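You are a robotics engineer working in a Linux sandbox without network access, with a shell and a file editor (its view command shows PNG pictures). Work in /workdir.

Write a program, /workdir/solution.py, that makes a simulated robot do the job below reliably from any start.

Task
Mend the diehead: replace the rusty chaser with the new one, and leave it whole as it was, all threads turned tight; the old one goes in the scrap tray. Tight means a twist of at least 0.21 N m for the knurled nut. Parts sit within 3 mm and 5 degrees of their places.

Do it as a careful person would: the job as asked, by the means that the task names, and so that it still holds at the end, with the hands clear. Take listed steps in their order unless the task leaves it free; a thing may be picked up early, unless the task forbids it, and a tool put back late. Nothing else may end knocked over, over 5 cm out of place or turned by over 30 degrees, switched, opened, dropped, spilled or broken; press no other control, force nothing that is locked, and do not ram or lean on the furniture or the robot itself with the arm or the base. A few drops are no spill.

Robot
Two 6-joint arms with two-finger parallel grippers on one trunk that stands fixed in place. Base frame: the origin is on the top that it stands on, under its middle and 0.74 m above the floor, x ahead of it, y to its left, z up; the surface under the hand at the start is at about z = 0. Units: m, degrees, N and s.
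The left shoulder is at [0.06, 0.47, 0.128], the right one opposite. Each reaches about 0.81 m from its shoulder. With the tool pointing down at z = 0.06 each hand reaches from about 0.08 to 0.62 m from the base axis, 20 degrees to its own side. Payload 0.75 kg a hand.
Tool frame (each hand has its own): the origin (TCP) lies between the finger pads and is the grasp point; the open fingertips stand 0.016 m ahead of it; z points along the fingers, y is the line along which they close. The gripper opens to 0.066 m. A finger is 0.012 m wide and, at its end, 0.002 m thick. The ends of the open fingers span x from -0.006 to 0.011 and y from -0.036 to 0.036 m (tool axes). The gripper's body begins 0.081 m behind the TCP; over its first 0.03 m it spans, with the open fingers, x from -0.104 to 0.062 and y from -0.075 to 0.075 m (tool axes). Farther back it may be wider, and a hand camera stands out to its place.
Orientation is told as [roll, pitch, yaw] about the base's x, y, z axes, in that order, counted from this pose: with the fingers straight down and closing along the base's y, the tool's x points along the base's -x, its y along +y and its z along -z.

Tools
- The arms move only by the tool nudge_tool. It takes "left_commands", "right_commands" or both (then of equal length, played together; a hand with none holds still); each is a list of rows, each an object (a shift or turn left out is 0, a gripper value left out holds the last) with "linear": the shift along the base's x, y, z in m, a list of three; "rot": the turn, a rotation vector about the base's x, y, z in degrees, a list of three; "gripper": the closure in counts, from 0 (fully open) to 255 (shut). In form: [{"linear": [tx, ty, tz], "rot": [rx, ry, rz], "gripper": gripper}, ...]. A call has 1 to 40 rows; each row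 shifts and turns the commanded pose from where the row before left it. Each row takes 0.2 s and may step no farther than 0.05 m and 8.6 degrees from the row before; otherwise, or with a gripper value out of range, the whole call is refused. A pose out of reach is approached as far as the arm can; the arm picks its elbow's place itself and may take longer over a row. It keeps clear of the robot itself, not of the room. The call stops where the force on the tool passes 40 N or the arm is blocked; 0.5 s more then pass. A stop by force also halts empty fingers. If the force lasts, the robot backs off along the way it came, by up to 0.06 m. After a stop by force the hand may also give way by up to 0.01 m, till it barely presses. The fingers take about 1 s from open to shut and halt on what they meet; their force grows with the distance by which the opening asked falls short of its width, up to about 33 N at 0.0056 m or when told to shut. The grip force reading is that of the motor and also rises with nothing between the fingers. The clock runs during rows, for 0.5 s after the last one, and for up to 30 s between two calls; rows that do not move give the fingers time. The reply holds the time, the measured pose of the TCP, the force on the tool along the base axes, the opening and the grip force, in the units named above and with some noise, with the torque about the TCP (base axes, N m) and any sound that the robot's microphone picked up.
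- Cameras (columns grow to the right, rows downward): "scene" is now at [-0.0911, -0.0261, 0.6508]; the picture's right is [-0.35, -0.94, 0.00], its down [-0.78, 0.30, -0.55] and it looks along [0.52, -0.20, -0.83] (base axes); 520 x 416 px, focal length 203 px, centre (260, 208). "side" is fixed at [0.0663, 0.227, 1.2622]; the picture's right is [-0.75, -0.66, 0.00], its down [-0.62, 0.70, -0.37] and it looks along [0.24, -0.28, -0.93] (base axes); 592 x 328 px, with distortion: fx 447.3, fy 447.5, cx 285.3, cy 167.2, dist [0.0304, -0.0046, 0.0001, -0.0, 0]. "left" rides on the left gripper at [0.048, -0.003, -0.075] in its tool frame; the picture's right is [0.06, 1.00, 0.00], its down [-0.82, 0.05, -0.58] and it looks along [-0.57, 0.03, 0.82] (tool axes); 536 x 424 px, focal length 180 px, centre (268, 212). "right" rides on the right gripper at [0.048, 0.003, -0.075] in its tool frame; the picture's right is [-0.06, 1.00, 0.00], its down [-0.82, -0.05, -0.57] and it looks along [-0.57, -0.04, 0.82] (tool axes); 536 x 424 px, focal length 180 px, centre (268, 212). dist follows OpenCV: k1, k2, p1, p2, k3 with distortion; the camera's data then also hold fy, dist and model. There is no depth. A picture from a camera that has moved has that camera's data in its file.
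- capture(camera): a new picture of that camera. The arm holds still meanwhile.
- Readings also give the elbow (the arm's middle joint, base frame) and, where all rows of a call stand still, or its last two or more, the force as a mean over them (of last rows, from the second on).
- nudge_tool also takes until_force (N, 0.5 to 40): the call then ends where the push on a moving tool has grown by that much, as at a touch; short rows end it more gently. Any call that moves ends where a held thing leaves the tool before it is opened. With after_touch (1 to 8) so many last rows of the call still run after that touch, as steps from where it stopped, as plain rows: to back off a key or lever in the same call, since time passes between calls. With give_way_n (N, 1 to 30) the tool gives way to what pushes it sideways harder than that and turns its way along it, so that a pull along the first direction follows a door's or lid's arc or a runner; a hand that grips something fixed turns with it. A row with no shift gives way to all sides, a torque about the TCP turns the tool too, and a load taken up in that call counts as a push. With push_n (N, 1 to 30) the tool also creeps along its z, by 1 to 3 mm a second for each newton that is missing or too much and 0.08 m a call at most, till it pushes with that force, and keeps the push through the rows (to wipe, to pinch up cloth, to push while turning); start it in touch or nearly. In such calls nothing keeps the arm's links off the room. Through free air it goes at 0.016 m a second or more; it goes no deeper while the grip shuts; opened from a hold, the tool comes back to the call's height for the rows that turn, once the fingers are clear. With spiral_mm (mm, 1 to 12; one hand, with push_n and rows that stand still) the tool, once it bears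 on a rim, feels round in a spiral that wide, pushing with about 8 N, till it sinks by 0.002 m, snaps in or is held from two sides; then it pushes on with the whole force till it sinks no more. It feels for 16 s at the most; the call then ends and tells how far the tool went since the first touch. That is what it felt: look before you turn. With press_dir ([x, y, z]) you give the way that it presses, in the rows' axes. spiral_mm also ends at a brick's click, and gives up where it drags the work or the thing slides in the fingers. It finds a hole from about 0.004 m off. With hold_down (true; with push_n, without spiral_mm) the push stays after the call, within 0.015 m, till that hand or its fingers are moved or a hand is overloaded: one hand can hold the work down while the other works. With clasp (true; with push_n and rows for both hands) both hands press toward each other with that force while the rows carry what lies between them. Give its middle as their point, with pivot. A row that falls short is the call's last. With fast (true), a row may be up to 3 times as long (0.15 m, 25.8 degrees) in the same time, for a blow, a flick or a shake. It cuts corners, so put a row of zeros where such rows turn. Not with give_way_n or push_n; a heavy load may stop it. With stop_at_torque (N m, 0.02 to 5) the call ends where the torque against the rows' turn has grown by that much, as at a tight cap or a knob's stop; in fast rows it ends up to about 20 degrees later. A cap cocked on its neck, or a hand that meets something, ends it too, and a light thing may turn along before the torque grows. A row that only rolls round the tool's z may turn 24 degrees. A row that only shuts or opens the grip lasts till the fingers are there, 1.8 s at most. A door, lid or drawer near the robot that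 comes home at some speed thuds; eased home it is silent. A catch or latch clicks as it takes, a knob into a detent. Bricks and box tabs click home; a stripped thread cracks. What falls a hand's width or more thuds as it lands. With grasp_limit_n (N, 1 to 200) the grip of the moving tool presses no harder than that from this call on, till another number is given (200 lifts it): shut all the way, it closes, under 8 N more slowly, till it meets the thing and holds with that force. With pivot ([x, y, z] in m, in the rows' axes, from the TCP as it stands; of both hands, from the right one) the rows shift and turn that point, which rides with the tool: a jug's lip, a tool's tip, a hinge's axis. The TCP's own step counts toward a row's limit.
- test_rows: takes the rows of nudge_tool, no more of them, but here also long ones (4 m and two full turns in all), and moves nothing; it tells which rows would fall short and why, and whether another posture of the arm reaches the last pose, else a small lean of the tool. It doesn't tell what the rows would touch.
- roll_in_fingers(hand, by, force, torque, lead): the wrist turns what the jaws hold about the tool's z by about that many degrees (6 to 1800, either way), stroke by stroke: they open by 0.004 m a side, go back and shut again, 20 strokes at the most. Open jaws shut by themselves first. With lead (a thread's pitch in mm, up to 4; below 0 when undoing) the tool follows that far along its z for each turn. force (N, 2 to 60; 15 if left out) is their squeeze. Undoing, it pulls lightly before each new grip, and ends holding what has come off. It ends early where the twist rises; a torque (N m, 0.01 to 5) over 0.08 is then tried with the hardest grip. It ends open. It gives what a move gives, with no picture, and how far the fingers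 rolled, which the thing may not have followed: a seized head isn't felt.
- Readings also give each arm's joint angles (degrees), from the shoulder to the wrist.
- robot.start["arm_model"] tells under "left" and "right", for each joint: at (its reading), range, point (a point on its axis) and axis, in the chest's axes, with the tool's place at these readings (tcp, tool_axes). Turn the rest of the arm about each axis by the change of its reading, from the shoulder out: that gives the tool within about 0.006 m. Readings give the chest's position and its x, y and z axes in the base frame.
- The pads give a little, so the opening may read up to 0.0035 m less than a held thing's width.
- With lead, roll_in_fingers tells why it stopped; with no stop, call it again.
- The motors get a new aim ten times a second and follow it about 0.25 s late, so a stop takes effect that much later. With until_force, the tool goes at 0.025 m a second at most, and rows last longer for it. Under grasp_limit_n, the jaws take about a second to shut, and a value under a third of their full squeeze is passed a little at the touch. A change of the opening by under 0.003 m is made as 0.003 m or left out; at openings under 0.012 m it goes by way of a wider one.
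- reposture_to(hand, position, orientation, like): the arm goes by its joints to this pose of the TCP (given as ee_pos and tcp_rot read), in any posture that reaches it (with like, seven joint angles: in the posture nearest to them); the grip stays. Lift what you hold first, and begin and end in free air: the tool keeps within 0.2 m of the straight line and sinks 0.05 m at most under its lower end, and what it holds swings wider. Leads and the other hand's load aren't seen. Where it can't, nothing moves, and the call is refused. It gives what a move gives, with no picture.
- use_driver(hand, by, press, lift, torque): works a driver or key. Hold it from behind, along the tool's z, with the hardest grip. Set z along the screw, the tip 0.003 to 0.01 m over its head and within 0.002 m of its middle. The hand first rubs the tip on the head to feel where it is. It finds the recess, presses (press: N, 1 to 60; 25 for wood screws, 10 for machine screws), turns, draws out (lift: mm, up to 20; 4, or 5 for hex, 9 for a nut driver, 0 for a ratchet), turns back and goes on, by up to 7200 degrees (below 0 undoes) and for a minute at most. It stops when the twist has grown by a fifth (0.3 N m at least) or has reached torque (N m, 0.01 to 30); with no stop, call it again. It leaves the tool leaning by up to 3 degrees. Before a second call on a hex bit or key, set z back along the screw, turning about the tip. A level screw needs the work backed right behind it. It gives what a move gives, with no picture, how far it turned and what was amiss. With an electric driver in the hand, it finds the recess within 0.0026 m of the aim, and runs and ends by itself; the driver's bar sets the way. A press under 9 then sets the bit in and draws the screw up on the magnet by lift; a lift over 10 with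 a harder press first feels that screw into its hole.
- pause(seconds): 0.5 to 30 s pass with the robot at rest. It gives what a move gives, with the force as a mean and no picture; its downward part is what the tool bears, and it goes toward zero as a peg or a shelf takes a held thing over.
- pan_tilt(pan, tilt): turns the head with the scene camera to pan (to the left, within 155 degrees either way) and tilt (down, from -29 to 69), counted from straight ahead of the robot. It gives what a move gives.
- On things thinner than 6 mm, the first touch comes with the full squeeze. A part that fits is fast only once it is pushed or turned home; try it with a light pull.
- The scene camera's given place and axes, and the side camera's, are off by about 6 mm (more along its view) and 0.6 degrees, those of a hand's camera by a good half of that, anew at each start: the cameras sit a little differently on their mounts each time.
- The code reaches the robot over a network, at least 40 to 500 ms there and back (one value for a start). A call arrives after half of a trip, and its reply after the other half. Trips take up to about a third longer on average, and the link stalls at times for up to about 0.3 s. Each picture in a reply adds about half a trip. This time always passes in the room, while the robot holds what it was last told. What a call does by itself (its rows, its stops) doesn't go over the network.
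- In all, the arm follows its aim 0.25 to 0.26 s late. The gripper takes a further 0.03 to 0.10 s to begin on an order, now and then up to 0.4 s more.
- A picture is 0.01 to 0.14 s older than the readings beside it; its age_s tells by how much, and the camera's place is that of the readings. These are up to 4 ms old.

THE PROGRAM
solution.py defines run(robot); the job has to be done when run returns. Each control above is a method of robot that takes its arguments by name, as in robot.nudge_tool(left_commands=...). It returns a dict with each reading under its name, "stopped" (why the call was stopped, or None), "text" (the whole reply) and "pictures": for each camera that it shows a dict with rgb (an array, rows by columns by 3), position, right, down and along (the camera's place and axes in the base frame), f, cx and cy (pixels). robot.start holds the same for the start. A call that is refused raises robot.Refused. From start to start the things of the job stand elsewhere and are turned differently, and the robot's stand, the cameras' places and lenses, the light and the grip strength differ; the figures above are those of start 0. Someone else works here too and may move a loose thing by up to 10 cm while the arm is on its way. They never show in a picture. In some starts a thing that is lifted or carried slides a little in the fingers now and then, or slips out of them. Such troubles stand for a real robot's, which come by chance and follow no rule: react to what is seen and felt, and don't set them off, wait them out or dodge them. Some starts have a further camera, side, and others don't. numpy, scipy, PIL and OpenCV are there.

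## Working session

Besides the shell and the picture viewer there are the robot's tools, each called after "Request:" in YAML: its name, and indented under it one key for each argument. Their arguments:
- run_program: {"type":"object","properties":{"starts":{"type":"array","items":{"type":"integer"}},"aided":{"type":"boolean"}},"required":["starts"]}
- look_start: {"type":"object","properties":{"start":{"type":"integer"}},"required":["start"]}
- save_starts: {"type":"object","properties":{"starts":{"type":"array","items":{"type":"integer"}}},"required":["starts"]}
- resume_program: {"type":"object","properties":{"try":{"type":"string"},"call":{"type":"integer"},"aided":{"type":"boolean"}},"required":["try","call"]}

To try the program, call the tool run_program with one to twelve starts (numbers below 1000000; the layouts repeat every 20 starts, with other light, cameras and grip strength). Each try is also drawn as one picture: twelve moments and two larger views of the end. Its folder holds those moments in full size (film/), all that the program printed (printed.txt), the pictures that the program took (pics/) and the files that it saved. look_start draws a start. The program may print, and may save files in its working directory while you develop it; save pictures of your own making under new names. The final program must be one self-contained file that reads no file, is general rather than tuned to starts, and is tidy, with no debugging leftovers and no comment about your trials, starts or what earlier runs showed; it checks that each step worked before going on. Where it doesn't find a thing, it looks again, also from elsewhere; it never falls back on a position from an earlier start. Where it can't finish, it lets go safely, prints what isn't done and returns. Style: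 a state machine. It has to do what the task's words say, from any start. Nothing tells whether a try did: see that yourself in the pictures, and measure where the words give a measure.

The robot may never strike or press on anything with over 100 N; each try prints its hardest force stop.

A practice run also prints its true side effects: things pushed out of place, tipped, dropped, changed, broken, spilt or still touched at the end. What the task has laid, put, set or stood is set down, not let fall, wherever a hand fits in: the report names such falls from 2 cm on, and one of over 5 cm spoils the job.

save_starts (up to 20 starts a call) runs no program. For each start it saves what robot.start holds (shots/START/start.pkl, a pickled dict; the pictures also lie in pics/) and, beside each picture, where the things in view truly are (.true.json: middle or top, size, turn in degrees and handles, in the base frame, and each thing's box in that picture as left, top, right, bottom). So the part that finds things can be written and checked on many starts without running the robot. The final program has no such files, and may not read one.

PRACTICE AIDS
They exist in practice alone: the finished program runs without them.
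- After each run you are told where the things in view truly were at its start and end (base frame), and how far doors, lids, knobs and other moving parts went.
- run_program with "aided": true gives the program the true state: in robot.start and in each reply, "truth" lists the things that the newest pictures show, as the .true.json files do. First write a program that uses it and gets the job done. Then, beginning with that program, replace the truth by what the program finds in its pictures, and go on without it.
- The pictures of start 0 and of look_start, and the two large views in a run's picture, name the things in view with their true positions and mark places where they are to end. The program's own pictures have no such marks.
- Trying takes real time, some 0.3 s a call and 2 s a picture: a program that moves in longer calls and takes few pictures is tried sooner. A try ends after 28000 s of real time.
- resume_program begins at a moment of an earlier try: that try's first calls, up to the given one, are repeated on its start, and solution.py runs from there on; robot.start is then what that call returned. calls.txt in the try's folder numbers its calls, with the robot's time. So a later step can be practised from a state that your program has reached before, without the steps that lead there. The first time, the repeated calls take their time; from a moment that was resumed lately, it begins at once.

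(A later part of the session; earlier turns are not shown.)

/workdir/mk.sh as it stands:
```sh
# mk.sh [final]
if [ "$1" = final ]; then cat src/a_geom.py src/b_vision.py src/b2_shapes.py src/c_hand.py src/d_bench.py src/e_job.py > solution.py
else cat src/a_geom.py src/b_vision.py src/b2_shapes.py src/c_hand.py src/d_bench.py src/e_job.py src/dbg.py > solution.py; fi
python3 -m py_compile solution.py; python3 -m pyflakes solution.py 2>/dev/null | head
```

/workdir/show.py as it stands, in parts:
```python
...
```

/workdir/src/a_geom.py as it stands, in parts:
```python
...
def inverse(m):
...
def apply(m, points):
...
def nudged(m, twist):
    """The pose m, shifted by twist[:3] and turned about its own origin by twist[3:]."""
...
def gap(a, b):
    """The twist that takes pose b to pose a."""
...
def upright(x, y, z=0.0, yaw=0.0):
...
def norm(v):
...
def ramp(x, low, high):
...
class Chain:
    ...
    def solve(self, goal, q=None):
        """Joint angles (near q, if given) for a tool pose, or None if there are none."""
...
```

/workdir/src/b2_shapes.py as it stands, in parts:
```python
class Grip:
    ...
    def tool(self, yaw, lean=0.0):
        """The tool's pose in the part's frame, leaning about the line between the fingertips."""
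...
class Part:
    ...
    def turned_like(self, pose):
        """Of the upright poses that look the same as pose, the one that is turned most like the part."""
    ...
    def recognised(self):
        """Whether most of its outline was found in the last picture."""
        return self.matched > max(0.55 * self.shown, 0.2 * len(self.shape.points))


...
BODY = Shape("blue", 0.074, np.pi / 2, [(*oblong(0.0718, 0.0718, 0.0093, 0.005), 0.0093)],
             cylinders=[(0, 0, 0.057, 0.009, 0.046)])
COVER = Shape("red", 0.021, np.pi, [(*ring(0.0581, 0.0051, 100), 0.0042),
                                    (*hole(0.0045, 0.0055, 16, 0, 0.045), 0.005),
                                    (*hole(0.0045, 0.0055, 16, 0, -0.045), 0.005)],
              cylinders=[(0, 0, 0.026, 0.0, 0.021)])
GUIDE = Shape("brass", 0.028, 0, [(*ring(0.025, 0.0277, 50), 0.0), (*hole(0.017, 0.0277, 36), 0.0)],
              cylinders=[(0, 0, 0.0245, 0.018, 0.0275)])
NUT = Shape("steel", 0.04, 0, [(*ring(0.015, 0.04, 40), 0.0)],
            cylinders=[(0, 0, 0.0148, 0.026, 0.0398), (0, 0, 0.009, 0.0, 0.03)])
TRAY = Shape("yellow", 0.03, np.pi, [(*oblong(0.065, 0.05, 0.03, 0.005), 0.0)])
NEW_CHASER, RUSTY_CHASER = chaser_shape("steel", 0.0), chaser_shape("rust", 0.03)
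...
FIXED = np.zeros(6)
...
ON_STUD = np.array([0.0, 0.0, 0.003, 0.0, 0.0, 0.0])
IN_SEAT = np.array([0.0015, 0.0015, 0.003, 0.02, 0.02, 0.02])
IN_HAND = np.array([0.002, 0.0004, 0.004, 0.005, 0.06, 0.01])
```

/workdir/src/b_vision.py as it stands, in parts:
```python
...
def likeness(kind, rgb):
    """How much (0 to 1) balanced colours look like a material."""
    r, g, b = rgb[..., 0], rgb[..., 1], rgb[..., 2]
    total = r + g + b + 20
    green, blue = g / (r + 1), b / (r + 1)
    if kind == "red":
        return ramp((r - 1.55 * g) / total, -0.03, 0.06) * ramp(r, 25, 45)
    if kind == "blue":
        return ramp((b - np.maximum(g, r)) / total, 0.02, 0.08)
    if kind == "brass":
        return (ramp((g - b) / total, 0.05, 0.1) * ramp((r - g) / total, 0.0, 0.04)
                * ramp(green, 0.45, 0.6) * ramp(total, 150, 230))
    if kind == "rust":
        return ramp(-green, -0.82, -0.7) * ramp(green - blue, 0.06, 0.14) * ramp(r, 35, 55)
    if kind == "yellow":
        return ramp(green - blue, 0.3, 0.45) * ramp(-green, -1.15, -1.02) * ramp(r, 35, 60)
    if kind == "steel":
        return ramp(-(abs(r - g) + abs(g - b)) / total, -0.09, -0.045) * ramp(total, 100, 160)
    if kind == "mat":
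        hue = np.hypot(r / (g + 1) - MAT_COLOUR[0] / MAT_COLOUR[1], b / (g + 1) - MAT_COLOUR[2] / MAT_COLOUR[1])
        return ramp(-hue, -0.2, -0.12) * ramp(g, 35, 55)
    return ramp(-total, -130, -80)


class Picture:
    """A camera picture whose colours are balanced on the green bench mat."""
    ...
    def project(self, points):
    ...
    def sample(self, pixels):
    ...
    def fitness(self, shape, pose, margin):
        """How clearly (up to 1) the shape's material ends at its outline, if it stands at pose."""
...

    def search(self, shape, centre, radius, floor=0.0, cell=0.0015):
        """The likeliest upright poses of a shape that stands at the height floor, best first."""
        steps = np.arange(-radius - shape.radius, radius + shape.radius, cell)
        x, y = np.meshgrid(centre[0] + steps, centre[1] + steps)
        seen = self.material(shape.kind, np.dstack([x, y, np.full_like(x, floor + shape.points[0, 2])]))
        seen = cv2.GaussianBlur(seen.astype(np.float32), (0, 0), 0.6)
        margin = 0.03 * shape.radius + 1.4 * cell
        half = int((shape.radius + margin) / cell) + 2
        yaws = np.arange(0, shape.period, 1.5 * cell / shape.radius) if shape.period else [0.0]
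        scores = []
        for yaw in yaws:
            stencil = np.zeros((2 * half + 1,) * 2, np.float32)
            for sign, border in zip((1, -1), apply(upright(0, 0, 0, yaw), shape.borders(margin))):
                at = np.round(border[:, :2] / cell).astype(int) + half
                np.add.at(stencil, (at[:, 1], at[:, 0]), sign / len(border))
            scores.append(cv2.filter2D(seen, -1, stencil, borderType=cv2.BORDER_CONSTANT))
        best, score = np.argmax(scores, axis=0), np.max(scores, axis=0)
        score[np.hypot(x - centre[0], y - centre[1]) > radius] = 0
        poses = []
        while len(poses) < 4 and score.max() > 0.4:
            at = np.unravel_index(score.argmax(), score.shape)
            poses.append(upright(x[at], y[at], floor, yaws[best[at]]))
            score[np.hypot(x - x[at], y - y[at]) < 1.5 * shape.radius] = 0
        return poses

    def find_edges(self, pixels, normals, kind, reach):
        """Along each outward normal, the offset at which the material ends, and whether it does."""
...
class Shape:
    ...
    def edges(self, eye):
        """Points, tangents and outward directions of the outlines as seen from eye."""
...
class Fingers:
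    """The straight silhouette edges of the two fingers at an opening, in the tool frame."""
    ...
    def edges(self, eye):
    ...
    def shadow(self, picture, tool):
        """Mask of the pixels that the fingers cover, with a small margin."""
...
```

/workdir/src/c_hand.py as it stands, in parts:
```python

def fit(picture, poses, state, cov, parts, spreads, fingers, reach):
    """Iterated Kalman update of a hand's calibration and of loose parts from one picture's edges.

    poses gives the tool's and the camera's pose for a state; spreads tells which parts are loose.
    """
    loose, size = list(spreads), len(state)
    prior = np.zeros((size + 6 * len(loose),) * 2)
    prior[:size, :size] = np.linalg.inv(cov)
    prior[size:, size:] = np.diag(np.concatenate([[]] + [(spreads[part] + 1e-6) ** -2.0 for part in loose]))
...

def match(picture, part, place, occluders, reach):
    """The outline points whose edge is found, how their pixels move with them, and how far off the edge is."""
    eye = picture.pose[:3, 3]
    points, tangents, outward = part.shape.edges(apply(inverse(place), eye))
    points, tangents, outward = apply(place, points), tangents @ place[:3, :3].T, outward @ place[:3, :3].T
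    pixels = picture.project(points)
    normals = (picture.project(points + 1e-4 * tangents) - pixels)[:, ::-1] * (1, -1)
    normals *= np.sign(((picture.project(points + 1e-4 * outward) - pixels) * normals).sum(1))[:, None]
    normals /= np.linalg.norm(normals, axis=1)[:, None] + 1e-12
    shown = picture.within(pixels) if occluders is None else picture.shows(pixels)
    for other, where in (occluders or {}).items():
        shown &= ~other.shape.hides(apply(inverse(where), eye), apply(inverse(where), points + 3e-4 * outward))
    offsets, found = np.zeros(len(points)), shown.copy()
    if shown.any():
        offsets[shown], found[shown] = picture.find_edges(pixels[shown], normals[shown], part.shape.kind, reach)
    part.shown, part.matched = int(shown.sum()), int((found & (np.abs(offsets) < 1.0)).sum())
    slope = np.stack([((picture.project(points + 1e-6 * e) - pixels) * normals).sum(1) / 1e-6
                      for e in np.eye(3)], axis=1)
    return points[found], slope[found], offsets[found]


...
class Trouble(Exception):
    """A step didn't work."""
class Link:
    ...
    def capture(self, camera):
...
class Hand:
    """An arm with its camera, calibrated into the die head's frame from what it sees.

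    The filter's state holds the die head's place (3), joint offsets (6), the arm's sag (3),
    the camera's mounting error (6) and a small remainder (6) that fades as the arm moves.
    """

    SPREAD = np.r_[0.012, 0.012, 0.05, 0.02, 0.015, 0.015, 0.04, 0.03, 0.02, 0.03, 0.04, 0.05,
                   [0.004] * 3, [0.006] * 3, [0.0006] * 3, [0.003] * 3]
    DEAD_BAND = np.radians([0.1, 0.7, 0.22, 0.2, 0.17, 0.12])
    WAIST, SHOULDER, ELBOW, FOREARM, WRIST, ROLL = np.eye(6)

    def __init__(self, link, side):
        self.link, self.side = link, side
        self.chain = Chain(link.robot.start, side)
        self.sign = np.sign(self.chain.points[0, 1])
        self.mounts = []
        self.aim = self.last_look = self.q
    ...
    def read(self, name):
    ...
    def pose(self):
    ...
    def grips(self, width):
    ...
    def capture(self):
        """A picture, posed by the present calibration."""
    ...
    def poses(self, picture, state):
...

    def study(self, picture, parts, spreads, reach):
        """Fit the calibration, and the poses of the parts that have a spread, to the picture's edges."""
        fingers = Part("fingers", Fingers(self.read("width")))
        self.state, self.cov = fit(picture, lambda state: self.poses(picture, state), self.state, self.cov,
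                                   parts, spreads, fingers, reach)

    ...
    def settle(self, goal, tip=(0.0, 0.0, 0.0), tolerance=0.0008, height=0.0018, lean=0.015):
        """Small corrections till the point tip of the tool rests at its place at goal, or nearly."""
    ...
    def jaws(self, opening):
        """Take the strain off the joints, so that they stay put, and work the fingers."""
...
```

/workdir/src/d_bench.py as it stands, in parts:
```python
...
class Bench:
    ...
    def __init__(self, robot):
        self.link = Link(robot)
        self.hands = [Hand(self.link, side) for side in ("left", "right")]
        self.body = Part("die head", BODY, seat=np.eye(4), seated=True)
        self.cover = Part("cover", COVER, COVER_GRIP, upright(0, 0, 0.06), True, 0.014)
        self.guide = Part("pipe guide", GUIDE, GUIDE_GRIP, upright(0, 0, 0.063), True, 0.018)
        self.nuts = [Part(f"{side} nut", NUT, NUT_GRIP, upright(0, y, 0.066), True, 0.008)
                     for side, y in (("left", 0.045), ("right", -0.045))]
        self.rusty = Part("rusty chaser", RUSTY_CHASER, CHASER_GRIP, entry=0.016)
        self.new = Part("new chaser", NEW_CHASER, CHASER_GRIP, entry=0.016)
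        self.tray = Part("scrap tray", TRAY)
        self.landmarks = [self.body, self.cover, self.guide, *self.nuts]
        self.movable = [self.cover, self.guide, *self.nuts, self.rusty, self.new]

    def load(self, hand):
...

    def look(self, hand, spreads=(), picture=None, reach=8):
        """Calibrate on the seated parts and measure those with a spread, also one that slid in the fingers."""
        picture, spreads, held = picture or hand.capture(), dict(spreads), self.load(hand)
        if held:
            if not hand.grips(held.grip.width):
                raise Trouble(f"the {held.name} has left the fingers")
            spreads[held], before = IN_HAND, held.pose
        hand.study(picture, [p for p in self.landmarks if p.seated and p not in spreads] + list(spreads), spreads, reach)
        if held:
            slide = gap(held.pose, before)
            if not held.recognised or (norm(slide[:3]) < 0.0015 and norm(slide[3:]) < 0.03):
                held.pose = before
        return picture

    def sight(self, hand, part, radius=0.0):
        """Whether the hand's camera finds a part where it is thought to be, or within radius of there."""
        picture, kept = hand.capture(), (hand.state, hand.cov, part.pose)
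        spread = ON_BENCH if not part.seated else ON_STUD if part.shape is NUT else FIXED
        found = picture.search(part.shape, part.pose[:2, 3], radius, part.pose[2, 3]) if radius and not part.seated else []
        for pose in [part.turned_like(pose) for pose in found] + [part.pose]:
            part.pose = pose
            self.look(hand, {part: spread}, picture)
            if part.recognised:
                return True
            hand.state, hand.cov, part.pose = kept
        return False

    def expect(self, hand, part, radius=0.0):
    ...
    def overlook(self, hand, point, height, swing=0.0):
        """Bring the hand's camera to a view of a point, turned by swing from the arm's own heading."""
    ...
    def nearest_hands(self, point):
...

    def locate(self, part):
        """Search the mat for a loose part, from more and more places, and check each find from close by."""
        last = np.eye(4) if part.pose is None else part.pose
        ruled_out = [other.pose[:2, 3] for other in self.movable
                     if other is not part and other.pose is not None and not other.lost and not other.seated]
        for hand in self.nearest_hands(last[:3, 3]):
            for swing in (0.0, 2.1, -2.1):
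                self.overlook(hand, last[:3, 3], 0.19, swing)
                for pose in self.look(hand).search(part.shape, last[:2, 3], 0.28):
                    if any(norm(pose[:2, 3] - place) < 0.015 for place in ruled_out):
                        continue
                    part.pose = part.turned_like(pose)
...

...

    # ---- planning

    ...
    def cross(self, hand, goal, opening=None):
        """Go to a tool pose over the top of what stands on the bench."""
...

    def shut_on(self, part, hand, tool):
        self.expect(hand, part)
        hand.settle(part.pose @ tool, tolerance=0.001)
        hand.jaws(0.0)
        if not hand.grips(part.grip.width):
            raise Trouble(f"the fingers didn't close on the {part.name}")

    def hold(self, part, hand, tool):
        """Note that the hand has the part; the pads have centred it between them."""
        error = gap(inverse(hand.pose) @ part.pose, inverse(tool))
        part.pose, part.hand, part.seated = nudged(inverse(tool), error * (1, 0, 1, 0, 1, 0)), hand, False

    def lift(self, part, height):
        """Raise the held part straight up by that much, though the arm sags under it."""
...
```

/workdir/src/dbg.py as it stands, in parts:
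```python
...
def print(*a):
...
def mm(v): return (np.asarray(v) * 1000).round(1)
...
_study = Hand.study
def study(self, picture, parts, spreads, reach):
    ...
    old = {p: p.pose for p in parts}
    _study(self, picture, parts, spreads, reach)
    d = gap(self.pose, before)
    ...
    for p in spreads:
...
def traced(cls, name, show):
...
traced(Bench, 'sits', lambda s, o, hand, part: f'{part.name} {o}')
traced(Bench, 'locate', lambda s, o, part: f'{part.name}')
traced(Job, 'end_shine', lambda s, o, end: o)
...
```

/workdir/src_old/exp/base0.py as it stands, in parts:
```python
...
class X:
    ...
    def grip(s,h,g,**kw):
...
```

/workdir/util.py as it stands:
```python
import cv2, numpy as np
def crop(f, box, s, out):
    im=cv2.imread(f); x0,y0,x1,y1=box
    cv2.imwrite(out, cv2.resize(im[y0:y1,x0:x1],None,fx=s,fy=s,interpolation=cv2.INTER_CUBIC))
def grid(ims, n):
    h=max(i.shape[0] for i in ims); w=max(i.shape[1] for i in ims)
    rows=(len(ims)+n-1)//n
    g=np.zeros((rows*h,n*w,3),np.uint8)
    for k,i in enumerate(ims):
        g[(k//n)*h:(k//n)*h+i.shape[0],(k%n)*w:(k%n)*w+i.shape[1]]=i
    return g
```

```bash
cd /workdir && cat > fr.py <<'E'
import pickle,sys,glob,numpy as np
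np.set_printoptions(precision=2,suppress=True,linewidth=200)
B=np.radians([0.1,0.7,0.22,0.2,0.17,0.12])
for run in sorted(glob.glob(f'runs/{sys.argv[1]}*')):
    D=pickle.load(open(run+'/drives.pkl','rb'))
    for side in('left','right'):
        out=[]
        for j in (0,1,2,4):
            rev,same,sl=[],[],[]
            for d in D:
                if d['side']!=side or d['stopped']: continue
                J=np.vstack([d['q0'],d['joints']]); lag0=(d['a0']-d['q0'])[j]
                if d['k'].get('touching'):
                    if len(J)==2 and np.abs(J[1]-J[0]).max()<1e-9 and d['g']<5 and abs(lag0)>0.8*B[j]: sl.append((d['q1']-d['q0'])[j]*-np.sign(lag0))
                    continue
                if np.abs(J[-1]-J[0]).max()>0.2 or d['g']>5 and d['w']>0.04: continue
                dq=J[-1,j]-J[0,j]
                if abs(dq)<0.003 or abs(lag0)<0.8*B[j]: continue
                short=(J[-1,j]-d['q1'][j])*np.sign(dq)
                (same if np.sign(lag0)==np.sign(dq) else rev).append(short)
            f=lambda v:'%5.2f±%.2f(%2d)'%(np.degrees(np.mean(v)),np.degrees(np.std(v)),len(v)) if v else '      -       '
            out.append(f'j{j} rev {f(rev)} same {f(same)}'+(f' slack {f(sl)}' if j==1 else ''))
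        print(run[5:],side[0],' | '.join(out))
E
python3 fr.py 022; python3 show.py 022_start7 38,43,24,26 4 118,60,418,360 0.8
```

```text
022_start0 l j0 rev -0.03±0.08( 7) same -0.08±0.12( 5) | j1 rev -0.01±0.11(16) same -0.06±0.22(10) slack       -        | j2 rev  0.41±0.41(17) same  0.01±0.24(11) | j4 rev  0.03±0.32(21) same -0.03±0.17(12)
022_start0 r j0 rev -0.06±0.14( 5) same  0.09±0.23( 3) | j1 rev  0.02±0.23(10) same -0.03±0.25(29) slack -0.00±0.03( 7) | j2 rev  0.16±0.43(23) same -0.02±0.37(31) | j4 rev -0.08±0.25(36) same -0.02±0.27(35)
022_start5 l j0 rev  0.11±0.15( 7) same  0.08±0.17(19) | j1 rev -0.03±0.26(15) same -0.03±0.17(55) slack -0.02±0.03(12) | j2 rev  0.52±0.27(20) same  0.07±0.28(68) | j4 rev -0.00±0.23(46) same  0.01±0.22(73)
022_start5 r j0 rev -0.06±0.14( 4) same  0.09±0.15( 4) | j1 rev -0.31±0.54( 4) same  0.09±0.72( 9) slack  0.01±0.01( 4) | j2 rev  0.44±0.42( 9) same  0.29±1.03(22) | j4 rev -0.02±0.24(23) same  0.15±0.68(25)
022_start7 l j0 rev  0.08±0.11(12) same -0.02±0.16(12) | j1 rev  0.10±0.21(29) same  0.29±0.33(59) slack -0.02±0.03( 7) | j2 rev  0.37±0.37(32) same  0.09±0.26(52) | j4 rev  0.13±0.32(35) same  0.12±0.34(55)
022_start7 r j0 rev  0.15±0.04( 2) same  0.02±0.08( 2) | j1 rev -0.09±0.21( 4) same  0.09±0.11( 9) slack  0.02±0.00( 1) | j2 rev  0.18±0.40( 4) same  0.07±0.37(12) | j4 rev  0.12±0.22( 7) same  0.04±0.33(18)
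```

View /workdir/v/a.png

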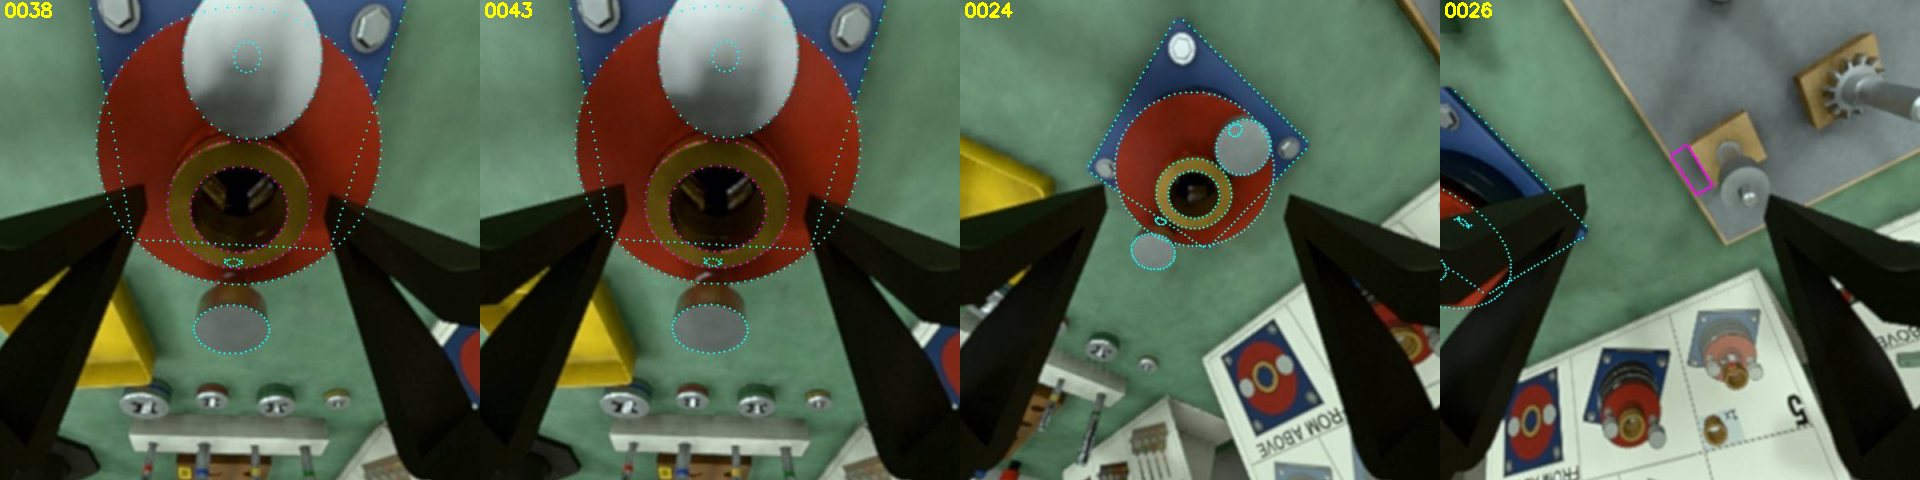

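```bash
cd /workdir && cat > off.py <<'E'
import pickle,glob,sys
from util import grid
exec(''.join(open(f'/workdir/src/{n}.py').read() for n in('a_geom','b_vision','b2_shapes','c_hand','d_bench','e_job')))
np.set_printoptions(precision=2,suppress=True,linewidth=200)
SH={'die head':BODY,'cover':COVER,'pipe guide':GUIDE,'left nut':NUT,'right nut':NUT,'rusty chaser':RUSTY_CHASER,'new chaser':NEW_CHASER,'scrap tray':TRAY}
def load(run,n):
    f=n if isinstance(n,str) else glob.glob(f'/workdir/runs/{run}*/dbg/{n:04d}.pkl')[0]
    d=pickle.load(open(f,'rb'))
    p=Picture.__new__(Picture); p.rgb=cv2.imdecode(d['png'],1).astype(np.float32); p.f=d['f']; p.centre=d['centre']; p.pose=d['pose']; p.read_pose=d['read_pose']
    p.covered=np.zeros(p.rgb.shape[:2],bool); p.covered=Fingers(d['width']).shadow(p,d['tool'])
    d['places']={a[0]:(d['tool']@b if a[3] else b) for a,b in zip(d['parts'],d['postparts'])}
    return p,d
def save(ims,cols): cv2.imwrite('/workdir/v/a.png',grid([np.clip(i[:,:,::-1],0,255).astype(np.uint8) for i in ims],cols))
E
python3 - <<'E'
from off import *
p,d=load('022_start7',38)
pl=d['places']['pipe guide']
pts,t,o=GUIDE.edges(apply(inverse(pl),p.pose[:3,3]))
pix=p.project(apply(pl,pts)); nn=p.project(apply(pl,pts+1e-4*o))-pix; nn/=np.linalg.norm(nn,axis=1)[:,None]
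off,ok=p.find_edges(pix,nn,'brass',2)
for k in range(0,86,4):
    c=p.sample((pix[k]+np.array([-2,2])[:,None]*nn[k])[None])[0]
    print(k,pix[k].round(),c.round(),likeness('brass',c),off[k].round(1),ok[k]) if 0 else print(k,pix[k].round(),c[0].round(),c[1].round(),likeness('brass',c),off[k].round(1),ok[k])
E
```

```text
0 [311. 196.] [69. 52.  4.] [90. 26.  4.] [0. 0.] -1.0 False
4 [310. 176.] [72. 56.  7.] [75. 22.  1.] [0.06 0.  ] 0.5 False
8 [296. 158.] [78. 60.  6.] [77. 26.  1.] [0.17 0.  ] 1.2 True
12 [273. 148.] [45. 33.  0.] [52. 37. 28.] [0. 0.] -1.4 False
16 [248. 151.] [70. 53.  5.] [83. 37.  1.] [0. 0.] 0.9 True
20 [229. 166.] [76. 59.  3.] [67. 21.  1.] [0.11 0.  ] 0.8 True
24 [222. 186.] [84. 63. 12.] [95. 30. 14.] [0.35 0.  ] -0.1 True
28 [226. 205.] [89. 69. 13.] [111.  39.  15.] [0.51 0.  ] 0.0 True
32 [239. 219.] [100.  77.  20.] [117.  39.  12.] [0.83 0.  ] 0.1 True
36 [257. 226.] [86. 65. 13.] [77. 22.  3.] [0.42 0.  ] 0.4 True
40 [277. 226.] [80. 63.  8.] [52. 13.  0.] [0.27 0.  ] 0.4 True
44 [294. 219.] [82. 64. 12.] [77. 22.  1.] [0.35 0.  ] 0.3 True
48 [307. 205.] [76. 54.  5.] [115.  37.  11.] [0.06 0.  ] 0.0 False
52 [297. 185.] [71. 56.  7.] [36. 24.  0.] [0.05 0.  ] -0.0 False
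56 [285. 169.] [65. 52. 10.] [36. 30. 25.] [0. 0.] -0.2 False
60 [263. 164.] [62. 48.  6.] [1. 0. 0.] [0. 0.] -0.6 False
64 [243. 174.] [58. 45.  2.] [42. 30.  6.] [0. 0.] -0.4 False
68 [237. 191.] [84. 67. 13.] [17.  3.  0.] [0.42 0.  ] 0.2 True
72 [244. 208.] [94. 78. 20.] [48. 28.  1.] [0.78 0.  ] -0.1 True
76 [260. 217.] [82. 65. 11.] [44. 29.  0.] [0.35 0.  ] -0.0 True
80 [279. 215.] [74. 59. 10.] [36. 14.  1.] [0.16 0.  ] -0.4 True
84 [293. 203.] [84. 68. 14.] [31. 14.  1.] [0.46 0.  ] 0.4 True
```

```bash
cd /workdir && python3 - <<'E'
s=open('src/c_hand.py').read()
a=s.index('def fit('); b=s.index('def match(')
s=s[:a]+'''def fit(picture, poses, state, cov, spreads, fingers, reach):
    """Iterated Kalman update of a hand's calibration and of the parts' poses from one picture's edges.

    poses gives the tool's and the camera's pose for a state. A part may shift, and turn about its
    top, as far as its spread allows, and its outline may look a fraction of a pixel too wide.
    """
    size, parts = len(state), list(spreads)
    prior = np.diag(np.concatenate([np.ones(size)] + [np.r_[spreads[part] + 1e-6, 0.3] ** -2.0 for part in parts]))
    prior[:size, :size] = np.linalg.inv(cov)
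    pivots = {part: upright(0, 0, part.shape.height - 0.005) for part in parts}
    first = {part: part.pose @ pivots[part] for part in parts}
    columns = {part: size + 7 * k for k, part in enumerate(parts)}
    x, information = np.zeros(len(prior)), prior
    for reach in [reach] * (2 if reach > 8 else 1) + [r for r in (16, 10, 6, 4, 2.5) if r < reach] + [2, 2]:
        tool, picture.pose = poses(state + x[:size])
        bumped = [poses(state + x[:size] + 1e-5 * e) for e in np.eye(size)]
        by_tool = np.array([gap(t, tool) for t, _ in bumped]).T / 1e-5
        by_camera = np.array([gap(c, picture.pose) for _, c in bumped]).T / 1e-5
        picture.covered = fingers.shape.shadow(picture, tool)
        placed = {part: tool @ part.pose if part.hand else part.pose for part in parts}
        blocks = []
        for part, place in [*placed.items(), (fingers, tool)]:
            points, slope, offsets = match(picture, part, place, None if part is fingers else placed, reach)
            jac = np.zeros((len(points), len(x)))
            jac[:, :size] = -np.c_[slope, np.cross(points - picture.pose[:3, 3], slope)] @ by_camera
            if part.hand or part is fingers:
                jac[:, :size] += np.c_[slope, np.cross(points - tool[:3, 3], slope)] @ by_tool
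            if part is not fingers:
                axes, arms = tool[:3, :3] if part.hand else np.eye(3), points - (place @ pivots[part])[:3, 3]
                own = np.c_[slope @ axes, np.cross(arms, slope) @ axes, np.ones(len(points))]
                jac[:, columns[part]:columns[part] + 7] = own
                offsets = offsets - x[columns[part] + 6]
            blocks.append((jac, offsets, np.full(len(offsets), 2.0 if part is fingers else 0.8)))
        jac, offsets, noise = (np.concatenate(b) for b in zip(*blocks))
        step = np.zeros(len(x))
        for scale in (1.0, 0.6, 0.35, 0.25, 0.2):
            cut = max(0.4, reach * scale)
            weight = 1 / (1 + ((offsets - jac @ step) / cut) ** 2) / (noise * max(1.0, cut)) ** 2
            information = jac.T @ (weight[:, None] * jac) + prior
            step = np.linalg.solve(information, jac.T @ (weight * offsets) - prior @ x)
        x += step
        for part, column in columns.items():
            part.pose = nudged(first[part], x[column:column + 6] * (spreads[part] > 0)) @ inverse(pivots[part])
    picture.pose = poses(state + x[:size])[1]
    return state + x[:size], np.linalg.inv(information)[:size, :size]


'''+s[b:]
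s=s.replace('''    def study(self, picture, parts, spreads, reach):
        """Fit the calibration, and the poses of the parts that have a spread, to the picture's edges."""''','''    def study(self, picture, spreads, reach):
        """Fit the calibration and the parts' poses, each within its spread, to the picture's edges."""''')
s=s.replace("                                   parts, spreads, fingers, reach)","                                   spreads, fingers, reach)")
s=s.replace("np.radians([0.1, 0.7, 0.22, 0.2, 0.17, 0.12])","np.radians([0.11, 0.7, 0.38, 0.2, 0.18, 0.12])")
open('src/c_hand.py','w').write(s)

s=open('src/b_vision.py').read()
s=s.replace("ramp(total, 150, 230))","ramp(total, 95, 135))")
s=s.replace('''    def search(self''','''    def sets_off(self, shape, pose):
        """Whether none of the shape's material borders on its whole silhouette, if it stands at pose."""
        pixels = self.project(apply(pose, np.vstack([shape.points, shape.points * (1, 1, 0)])))
        solid = np.zeros(self.covered.shape, np.uint8)
        cv2.fillConvexPoly(solid, cv2.convexHull(np.round(np.clip(pixels, -999, 1999)).astype(np.int32)), 1)
        distance = cv2.distanceTransform(1 - solid, cv2.DIST_L2, 3)
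        band = (distance > 2) & (distance < 5)
        return band.any() and likeness(shape.kind, self.rgb[band]).mean() < 0.12

    def search(self''')
open('src/b_vision.py','w').write(s)

s=open('src/b2_shapes.py').read()
s=s.replace("max(0.55 * self.shown, 0.2 * len(self.shape.points))","max(0.45 * self.shown, 0.2 * len(self.shape.points))")
s=s.replace("IN_SEAT = np.array([0.0015, 0.0015, 0.003, 0.02, 0.02, 0.02])","IN_SEAT = np.array([0.0005, 0.0005, 0.003, 0.03, 0.03, 0.02])")
s=s.replace("IN_HAND = np.array([0.002, 0.0004, 0.004, 0.005, 0.06, 0.01])","IN_HAND = np.array([0.0006, 0.0003, 0.003, 0.005, 0.06, 0.01])")
open('src/b2_shapes.py','w').write(s)

s=open('src/d_bench.py').read()
a=s.index('    def look(self'); b=s.index('    def sight(self')
s=s[:a]+'''    def look(self, hand, spreads=(), picture=None, reach=8):
        """Calibrate on the seated parts and measure those with a spread, also one that slid in the fingers."""
        picture, held = picture or hand.capture(), self.load(hand)
        spreads = {**{part: FIXED for part in self.landmarks if part.seated}, **dict(spreads)}
        if held:
            if not hand.grips(held.grip.width):
                raise Trouble(f"the {held.name} has left the fingers")
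            spreads[held], before = IN_HAND, held.pose
        hand.study(picture, spreads, reach)
        if held:
            slide = gap(held.pose, before)
            if not held.recognised or (norm(slide[:3]) < 0.0015 and norm(slide[3:]) < 0.03):
                held.pose = before
        return picture

'''+s[b:]
a=s.index('    def locate(self'); b=s.index('    # ---- planning')
s=s[:a]+'''    def confirm(self, part):
        """Whether close views from two sides show a loose part in the same place."""
        hand, places = self.nearest_hands(part.pose[:3, 3])[0], []
        for swing in (1.2, -1.2, 0.0):
            self.overlook(hand, part.pose[:3, 3], 0.15, swing)
            if self.sight(hand, part, 0.03):
                if any(norm(part.pose[:2, 3] - place) < 0.003 for place in places):
                    return True
                places.append(part.pose[:2, 3])
        return False

    def locate(self, part):
        """Find a lost part: back in its seat if it fell there, else on the mat, looking from more and more places."""
        last = np.eye(4) if part.pose is None else part.pose
        if part.seat is not None and part.pose is not None and norm(last[:2, 3] - part.seat[:2, 3]) < 0.015:
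            hand = self.nearest_hands(last[:3, 3])[0]
            self.overlook(hand, last[:3, 3], 0.14)
            self.sits(hand, part)
            if part.recognised:
                part.seated, part.lost = True, False
                return
        ruled_out = [other.pose[:2, 3] for other in self.movable
                     if other is not part and other.pose is not None and not other.lost and not other.seated]
        for hand, swing in product(self.nearest_hands(last[:3, 3]), (0.0, 2.1, -2.1)):
            self.overlook(hand, last[:3, 3], 0.19, swing)
            picture = self.look(hand)
            for pose in picture.search(part.shape, last[:2, 3], 0.28):
                if picture.sets_off(part.shape, pose) and all(norm(pose[:2, 3] - place) > 0.015 for place in ruled_out):
                    part.pose = last
                    part.pose = part.turned_like(pose)
                    if self.confirm(part):
                        part.lost = part.oriented = False
                        return
                    ruled_out.append(pose[:2, 3])
        part.pose = last
        raise Trouble(f"the {part.name} can't be found")

    def sits(self, hand, part):
        """Whether a look shows a part in its seat; if it is near that, its pose is the one seen."""
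        part.pose = part.seat
        self.look(hand, {part: ON_STUD if part.shape is NUT else IN_SEAT})
        error = gap(part.pose, part.seat)
        return part.recognised and norm(error[:3]) < 0.002 and norm(error[3:]) < 0.05

'''+s[b:]
a=s.index('    def shut_on(self'); b=s.index('    def hold(self')
s=s[:a]+'''    def shut_on(self, part, hand, tool):
        """Close the fingers on a part, and once more if the arm strays meanwhile."""
        for last in (False, False, True):
            self.expect(hand, part)
            hand.settle(part.pose @ tool, tolerance=0.001)
            hand.jaws(0.0)
            if not hand.grips(part.grip.width):
                raise Trouble(f"the fingers didn't close on the {part.name}")
            if last or norm(gap(hand.pose, part.pose @ tool)[:3]) < 0.003:
                return
            hand.jaws(part.grip.opening)

'''+s[b:]
open('src/d_bench.py','w').write(s)

s=open('src/dbg.py').read()
s=s.replace('''def study(self, picture, parts, spreads, reach):
''','''def study(self, picture, spreads, reach):
    parts = list(spreads)
''').replace("_study(self, picture, parts, spreads, reach)","_study(self, picture, spreads, reach); spreads = [p for p in spreads if spreads[p].any()]")
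s=s.replace("traced(Bench, 'locate'","traced(Bench, 'confirm', lambda s, o, part: f'{part.name} {o} {mm(part.pose[:2, 3])}')\ntraced(Bench, 'locate'")
open('src/dbg.py','w').write(s)
E
sh mk.sh; python3 - <<'E'
from off import *
import time
# far-view search for the new chaser and tray in all calibration / search pictures
for run in ('022_start0','022_start5','022_start7'):
  for f in sorted(glob.glob(f'runs/{run}/dbg/*.pkl'))[:9]:
    p,d=load(run,f)
    out=[]
    for pose in p.search(NEW_CHASER,(0,0),0.28):
        out.append((tuple((pose[:2,3]*1000).round().astype(int).tolist()),round(float(p.fitness(NEW_CHASER,pose,0.0027)),2),bool(p.sets_off(NEW_CHASER,pose))))
    print(run[4:],f[-8:-4],out)
E
```

```text
start0 0006 [((-92, -11), 0.99, True), ((60, 181), 0.7, False), ((270, -75), 0.64, False), ((88, 249), 0.56, False)]
start0 0008 [((57, 175), 0.7, False), ((-78, 268), 0.65, False), ((40, 240), 0.61, False), ((-90, -11), 0.59, True)]
start0 0010 [((60, 180), 0.68, False), ((-99, -8), 0.67, True), ((-56, 180), 0.49, False), ((-50, 6), 0.47, False)]
start0 0012 [((-92, -9), 0.88, True), ((-12, -258), 0.67, True), ((58, 181), 0.7, False), ((109, 256), 0.56, False)]
start0 0015 [((-92, -11), 1.0, True), ((58, 169), 0.69, False), ((181, -152), 0.5, False), ((21, 79), 0.5, False)]
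start0 0017 [((-92, -11), 0.9, True), ((84, 168), 0.65, False), ((-38, -59), 0.54, False), ((-69, 235), 0.55, False)]
start0 0019 [((-92, -11), 0.99, True), ((57, 175), 0.68, False), ((39, 55), 0.59, False), ((33, 213), 0.52, False)]
start0 0021 [((-92, -11), 1.0, True), ((58, 168), 0.69, False), ((54, 241), 0.64, False), ((34, 277), 0.49, False)]
start0 0023 [((-92, -11), 1.0, True), ((60, 169), 0.66, False), ((34, 277), 0.66, False), ((57, 243), 0.55, False)]
start5 0006 [((-104, 73), 0.98, True), ((61, 177), 0.74, False), ((187, -116), 0.63, True), ((190, -152), 0.64, False)]
start5 0008 [((-104, 73), 0.99, True), ((-78, 261), 0.68, False), ((-66, 168), 0.57, False), ((189, -206), 0.6, False)]
start5 0010 [((192, -102), 0.54, False), ((-30, 60), 0.54, False), ((-54, 39), 0.5, False), ((27, 172), 0.49, False)]
start5 0012 [((-102, 73), 0.99, True), ((61, 177), 0.71, False), ((186, -119), 0.57, False), ((189, -162), 0.59, False)]
start5 0015 [((187, -149), 0.71, False), ((-105, 72), 0.67, True), ((186, -119), 0.7, False), ((60, 169), 0.66, False)]
start5 0017 [((-102, 72), 0.9, True), ((57, 168), 0.73, False), ((-77, -266), 0.65, False), ((183, 156), 0.52, False)]
start5 0019 [((55, 174), 0.66, False), ((-87, -261), 0.58, False), ((21, 208), 0.51, False), ((-6, 172), 0.49, False)]
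start5 0021 [((187, -168), 0.83, False), ((60, 168), 0.66, False), ((-105, 72), 0.64, True), ((184, -125), 0.7, False)]
start5 0024 [((-102, 73), 0.99, True), ((60, 178), 0.7, False), ((187, -120), 0.67, False), ((190, -153), 0.62, False)]
start7 0006 [((60, 178), 0.71, False), ((-18, -267), 0.58, True), ((25, 184), 0.51, False), ((117, 177), 0.5, False)]
start7 0008 [((-104, 109), 0.98, True), ((58, 169), 0.72, False), ((-78, 178), 0.66, False), ((-128, 177), 0.58, True)]
start7 0010 [((-102, 111), 0.86, True), ((187, -164), 0.55, False), ((187, -125), 0.53, False), ((-57, 231), 0.5, False)]
start7 0012 [((58, 177), 0.7, False), ((27, 184), 0.56, False), ((114, 175), 0.5, False), ((114, 229), 0.51, False)]
start7 0015 [((55, 243), 0.6, False), ((60, 168), 0.59, False), ((-38, 177), 0.51, False), ((181, -128), 0.53, False)]
start7 0017 [((-104, 109), 0.97, True), ((70, 165), 0.74, False), ((-81, -267), 0.6, False), ((133, 174), 0.5, False)]
start7 0019 [((57, 171), 0.68, False), ((123, 181), 0.63, False), ((-93, -263), 0.59, False), ((22, 183), 0.51, False)]
start7 0021 [((57, 241), 0.6, False), ((60, 166), 0.61, False), ((261, -95), 0.6, False), ((-27, 175), 0.49, False)]
start7 0024 [((60, 177), 0.69, False), ((114, 252), 0.56, False), ((69, 225), 0.53, True), ((115, 177), 0.5, False)]
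```

```bash
cd /workdir && sed -i 's/while len(poses) < 4 and/while len(poses) < 6 and/' src/b_vision.py && sh mk.sh
```

```text
(no output)
```

Request:
run_program:
  starts: [0,7,17,8]
  aided: true

```text
start 0: the program ran to its end; ended at 1225 s after 615 calls; force stops 0; side effects: none; picture: runs/023_start0/film.png
truly, at the start (base frame, m): chaser middle [0.381, -0.091, 0.045], turned -45.0 degrees; chaser middle [0.381, -0.043, 0.045], turned 45.0 degrees; new chaser middle [0.265, -0.078, 0.015], turned -21.0 degrees; die head cover middle [0.357, -0.067, 0.07], turned -90.0 degrees; pipe guide middle [0.357, -0.067, 0.077], turned -90.0 degrees; knurled nut middle [0.357, -0.022, 0.086], turned -90.0 degrees; knurled nut middle [0.357, -0.112, 0.086], turned -90.0 degrees; scrap tray top [0.405, -0.219, 0.004], turned 15.0 degrees; stop rod middle [0.424, 0.15, 0.059], turned -90.0 degrees; taper shank middle [0.337, 0.19, 0.047], turned -90.0 degrees; planet pin middle [0.25, 0.135, 0.036], turned -90.0 degrees; planet pin middle [0.25, 0.182, 0.036], turned -90.0 degrees; sun gear spindle middle [0.424, 0.23, 0.058], turned -90.0 degrees; scrap tray middle [0.405, -0.219, 0.015], turned 15.0 degrees; planet pin middle [0.25, 0.229, 0.036], turned -90.0 degrees; blue banded die middle [0.27, -0.36, 0.011], turned -90.0 degrees
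truly, at the end (base frame, m): chaser middle [0.381, -0.091, 0.045], turned -45.0 degrees; new chaser middle [0.333, -0.043, 0.045], turned 135.0 degrees; die head cover middle [0.357, -0.067, 0.07], turned -90.0 degrees; pipe guide middle [0.357, -0.067, 0.077], turned -90.0 degrees; knurled nut middle [0.357, -0.022, 0.086], turned 65.0 degrees; knurled nut middle [0.357, -0.112, 0.086], turned -109.0 degrees; rusty chaser middle [0.405, -0.219, 0.019], turned 14.0 degrees; scrap tray top [0.405, -0.219, 0.004], turned 15.0 degrees; red ringed tap middle [0.272, -0.444, 0.054], turned -90.0 degrees; blue ringed tap middle [0.337, -0.444, 0.064], turned -90.0 degrees; flanged bush middle [0.25, 0.396, 0.021], turned -90.0 degrees; thrust collar middle [0.25, 0.338, 0.016], turned -90.0 degrees; rod buffer middle [0.25, 0.282, 0.023], turned -90.0 degrees; blue banded die middle [0.27, -0.36, 0.011], turned -90.0 degrees; planet pin middle [0.25, 0.229, 0.036], turned -90.0 degrees; planet gear middle [0.252, 0.46, 0.023], turned -68.0 degrees
[615] END finished t=1225 cpu=23

start 7: the program ran to its end; ended at 624 s after 241 calls; force stops 0; side effects: none; picture: runs/023_start7/film.png
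truly, at the start (base frame, m): chaser middle [0.381, 0.009, 0.045], turned -45.0 degrees; chaser middle [0.381, 0.057, 0.045], turned 45.0 degrees; new chaser middle [0.253, 0.143, 0.015], turned -32.0 degrees; die head cover middle [0.357, 0.033, 0.07], turned -90.0 degrees; pipe guide middle [0.357, 0.033, 0.077], turned -90.0 degrees; knurled nut middle [0.357, 0.078, 0.086], turned -90.0 degrees; knurled nut middle [0.357, -0.012, 0.086], turned -90.0 degrees; scrap tray top [0.229, -0.139, 0.004], turned -81.0 degrees; planet pin middle [0.25, 0.235, 0.036], turned -90.0 degrees; stop rod middle [0.424, 0.25, 0.059], turned -90.0 degrees; taper shank middle [0.337, 0.29, 0.047], turned -90.0 degrees; planet pin middle [0.25, 0.282, 0.036], turned -90.0 degrees; planet pin middle [0.25, 0.329, 0.036], turned -90.0 degrees; scrap tray middle [0.229, -0.139, 0.015], turned -81.0 degrees; sun gear spindle middle [0.424, 0.33, 0.058], turned -90.0 degrees; red banded die middle [0.345, -0.26, 0.007], turned -90.0 degrees
truly, at the end (base frame, m): chaser middle [0.381, 0.057, 0.045], turned 45.0 degrees; new chaser middle [0.253, 0.143, 0.015], turned -32.0 degrees; chaser middle [0.333, 0.009, 0.045], turned -135.0 degrees; die head cover middle [0.357, 0.033, 0.07], turned -90.0 degrees; pipe guide middle [0.357, 0.033, 0.077], turned -90.0 degrees; knurled nut middle [0.357, 0.078, 0.086], turned -90.0 degrees; knurled nut middle [0.357, -0.012, 0.086], turned -90.0 degrees; rusty chaser middle [0.333, 0.057, 0.045], turned 135.0 degrees; scrap tray top [0.229, -0.139, 0.004], turned -81.0 degrees; scrap tray middle [0.229, -0.139, 0.015], turned -81.0 degrees; planet pin middle [0.25, 0.329, 0.036], turned -90.0 degrees; rod buffer middle [0.25, 0.382,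 0.023], turned -90.0 degrees; planet pin middle [0.25, 0.282, 0.036], turned -90.0 degrees; taper shank middle [0.337, 0.29, 0.047], turned -90.0 degrees; thrust collar middle [0.25, 0.438, 0.016], turned -90.0 degrees; planet pin middle [0.25, 0.235, 0.036], turned -90.0 degrees
[53] remove_guide: the new chaser can't be found
[85] remove_guide: the new chaser can't be found
[125] remove_guide: the new chaser can't be found
[169] remove_guide: the new chaser can't be found
[209] remove_guide: the new chaser can't be found
[241] remove_guide: the new chaser can't be found
[241] END remove_guide t=624 cpu=39

start 17: the program ran to its end; ended at 970 s after 365 calls; force stops 0; side effects: none; picture: runs/023_start17/film.png
truly, at the start (base frame, m): chaser middle [0.381, 0.007, 0.045], turned 45.0 degrees; new chaser middle [0.481, -0.005, 0.015], turned -18.0 degrees; die head cover middle [0.357, -0.017, 0.07], turned -90.0 degrees; pipe guide middle [0.357, -0.017, 0.077], turned -90.0 degrees; knurled nut middle [0.357, 0.028, 0.086], turned -90.0 degrees; knurled nut middle [0.357, -0.062, 0.086], turned -90.0 degrees; scrap tray top [0.439, -0.195, 0.004], turned -81.0 degrees; planet pin middle [0.25, 0.185, 0.036], turned -90.0 degrees; stop rod middle [0.424, 0.2, 0.059], turned -90.0 degrees; planet pin middle [0.25, 0.232, 0.036], turned -90.0 degrees; taper shank middle [0.337, 0.24, 0.047], turned -90.0 degrees; scrap tray middle [0.439, -0.195, 0.015], turned -81.0 degrees; planet pin middle [0.25, 0.279, 0.036], turned -90.0 degrees; blue banded die middle [0.27, -0.31, 0.011], turned -90.0 degrees; red banded die middle [0.344, -0.31, 0.007], turned -90.0 degrees; blue ringed tap middle [0.337, -0.394, 0.064], turned -90.0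 degrees
truly, at the end (base frame, m): chaser middle [0.381, 0.007, 0.045], turned 45.0 degrees; new chaser middle [0.481, -0.005, 0.015], turned -18.0 degrees; chaser middle [0.333, -0.041, 0.045], turned -135.0 degrees; die head cover middle [0.357, -0.017, 0.071], turned -90.0 degrees; pipe guide middle [0.293, -0.167, 0.014], turned -89.0 degrees; knurled nut middle [0.355, -0.013, 0.07], turned -27.0 degrees; knurled nut middle [0.357, -0.062, 0.086], turned -90.0 degrees; scrap tray top [0.439, -0.195, 0.004], turned -81.0 degrees; scrap tray middle [0.439, -0.195, 0.015], turned -81.0 degrees; planet pin middle [0.25, 0.279, 0.036], turned -90.0 degrees; rod buffer middle [0.25, 0.332, 0.023], turned -90.0 degrees; thrust collar middle [0.25, 0.388, 0.016], turned -90.0 degrees; flanged bush middle [0.25, 0.446, 0.021], turned -90.0 degrees; planet pin middle [0.25, 0.232, 0.036], turned -90.0 degrees; red banded die middle [0.344, -0.31, 0.007], turned -90.0 degrees; green banded die middle [0.419, -0.31, 0.009], turned -90.0 degrees
[142] remove_nuts: the left hand was stopped: stopped in row 5 (left hand): the held thing left the tool; the commanded pose is now the measured one
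[185] remove_nuts: the left nut can't be found
[223] remove_nuts: the left nut can't be found
[273] remove_nuts: the left nut can't be found
[323] remove_nuts: the left nut can't be found
[365] remove_nuts: the left nut can't be found
[365] END remove_nuts t=970 cpu=29

start 8: the program ran to its end; ended at 1181 s after 623 calls; force stops 0; side effects: none; picture: runs/023_start8/film.png
truly, at the start (base frame, m): chaser middle [0.331, 0.009, 0.045], turned -45.0 degrees; chaser middle [0.331, 0.057, 0.045], turned 45.0 degrees; new chaser middle [0.335, 0.115, 0.015], turned -10.0 degrees; die head cover middle [0.307, 0.033, 0.07], turned -90.0 degrees; pipe guide middle [0.307, 0.033, 0.077], turned -90.0 degrees; knurled nut middle [0.307, 0.078, 0.086], turned -90.0 degrees; knurled nut middle [0.307, -0.012, 0.086], turned -90.0 degrees; rusty chaser middle [0.283, 0.057, 0.045], turned 135.0 degrees; scrap tray top [0.365, -0.126, 0.004], turned 15.0 degrees; scrap tray middle [0.365, -0.126, 0.015], turned 15.0 degrees; stop rod middle [0.374, 0.25, 0.059], turned -90.0 degrees; taper shank middle [0.287, 0.29, 0.047], turned -90.0 degrees; red banded die middle [0.294, -0.26, 0.007], turned -90.0 degrees; green banded die middle [0.369, -0.26, 0.009], turned -90.0 degrees; planet pin middle [0.2, 0.235, 0.036], turned -90.0 degrees; blue ringed tap middle [0.287, -0.344, 0.064], turned -90.0 degrees
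truly, at the end (base frame, m): chaser middle [0.331, 0.009, 0.045], turned -45.0 degrees; chaser middle [0.331, 0.057, 0.045], turned 45.0 degrees; new chaser middle [0.283, 0.057, 0.045], turned 135.0 degrees; chaser middle [0.283, 0.009, 0.045], turned -135.0 degrees; die head cover middle [0.307, 0.033, 0.07], turned -90.0 degrees; pipe guide middle [0.307, 0.032, 0.077], turned -90.0 degrees; knurled nut middle [0.307, 0.078, 0.086], turned 168.0 degrees; knurled nut middle [0.307, -0.012, 0.086], turned -27.0 degrees; rusty chaser middle [0.367, -0.125, 0.019], turned 105.0 degrees; scrap tray top [0.365, -0.126, 0.004], turned 15.0 degrees; blue ringed tap middle [0.287, -0.344, 0.064], turned -90.0 degrees; red ringed tap middle [0.222, -0.344, 0.054], turned -90.0 degrees; planet pin middle [0.2, 0.329, 0.036], turned -90.0 degrees; taper shank middle [0.287, 0.29, 0.047], turned -90.0 degrees; rod buffer middle [0.2, 0.382, 0.023], turned -90.0 degrees; planet pin middle [0.2, 0.282, 0.036], turned -90.0 degrees
[623] END finished t=1181 cpu=22
```

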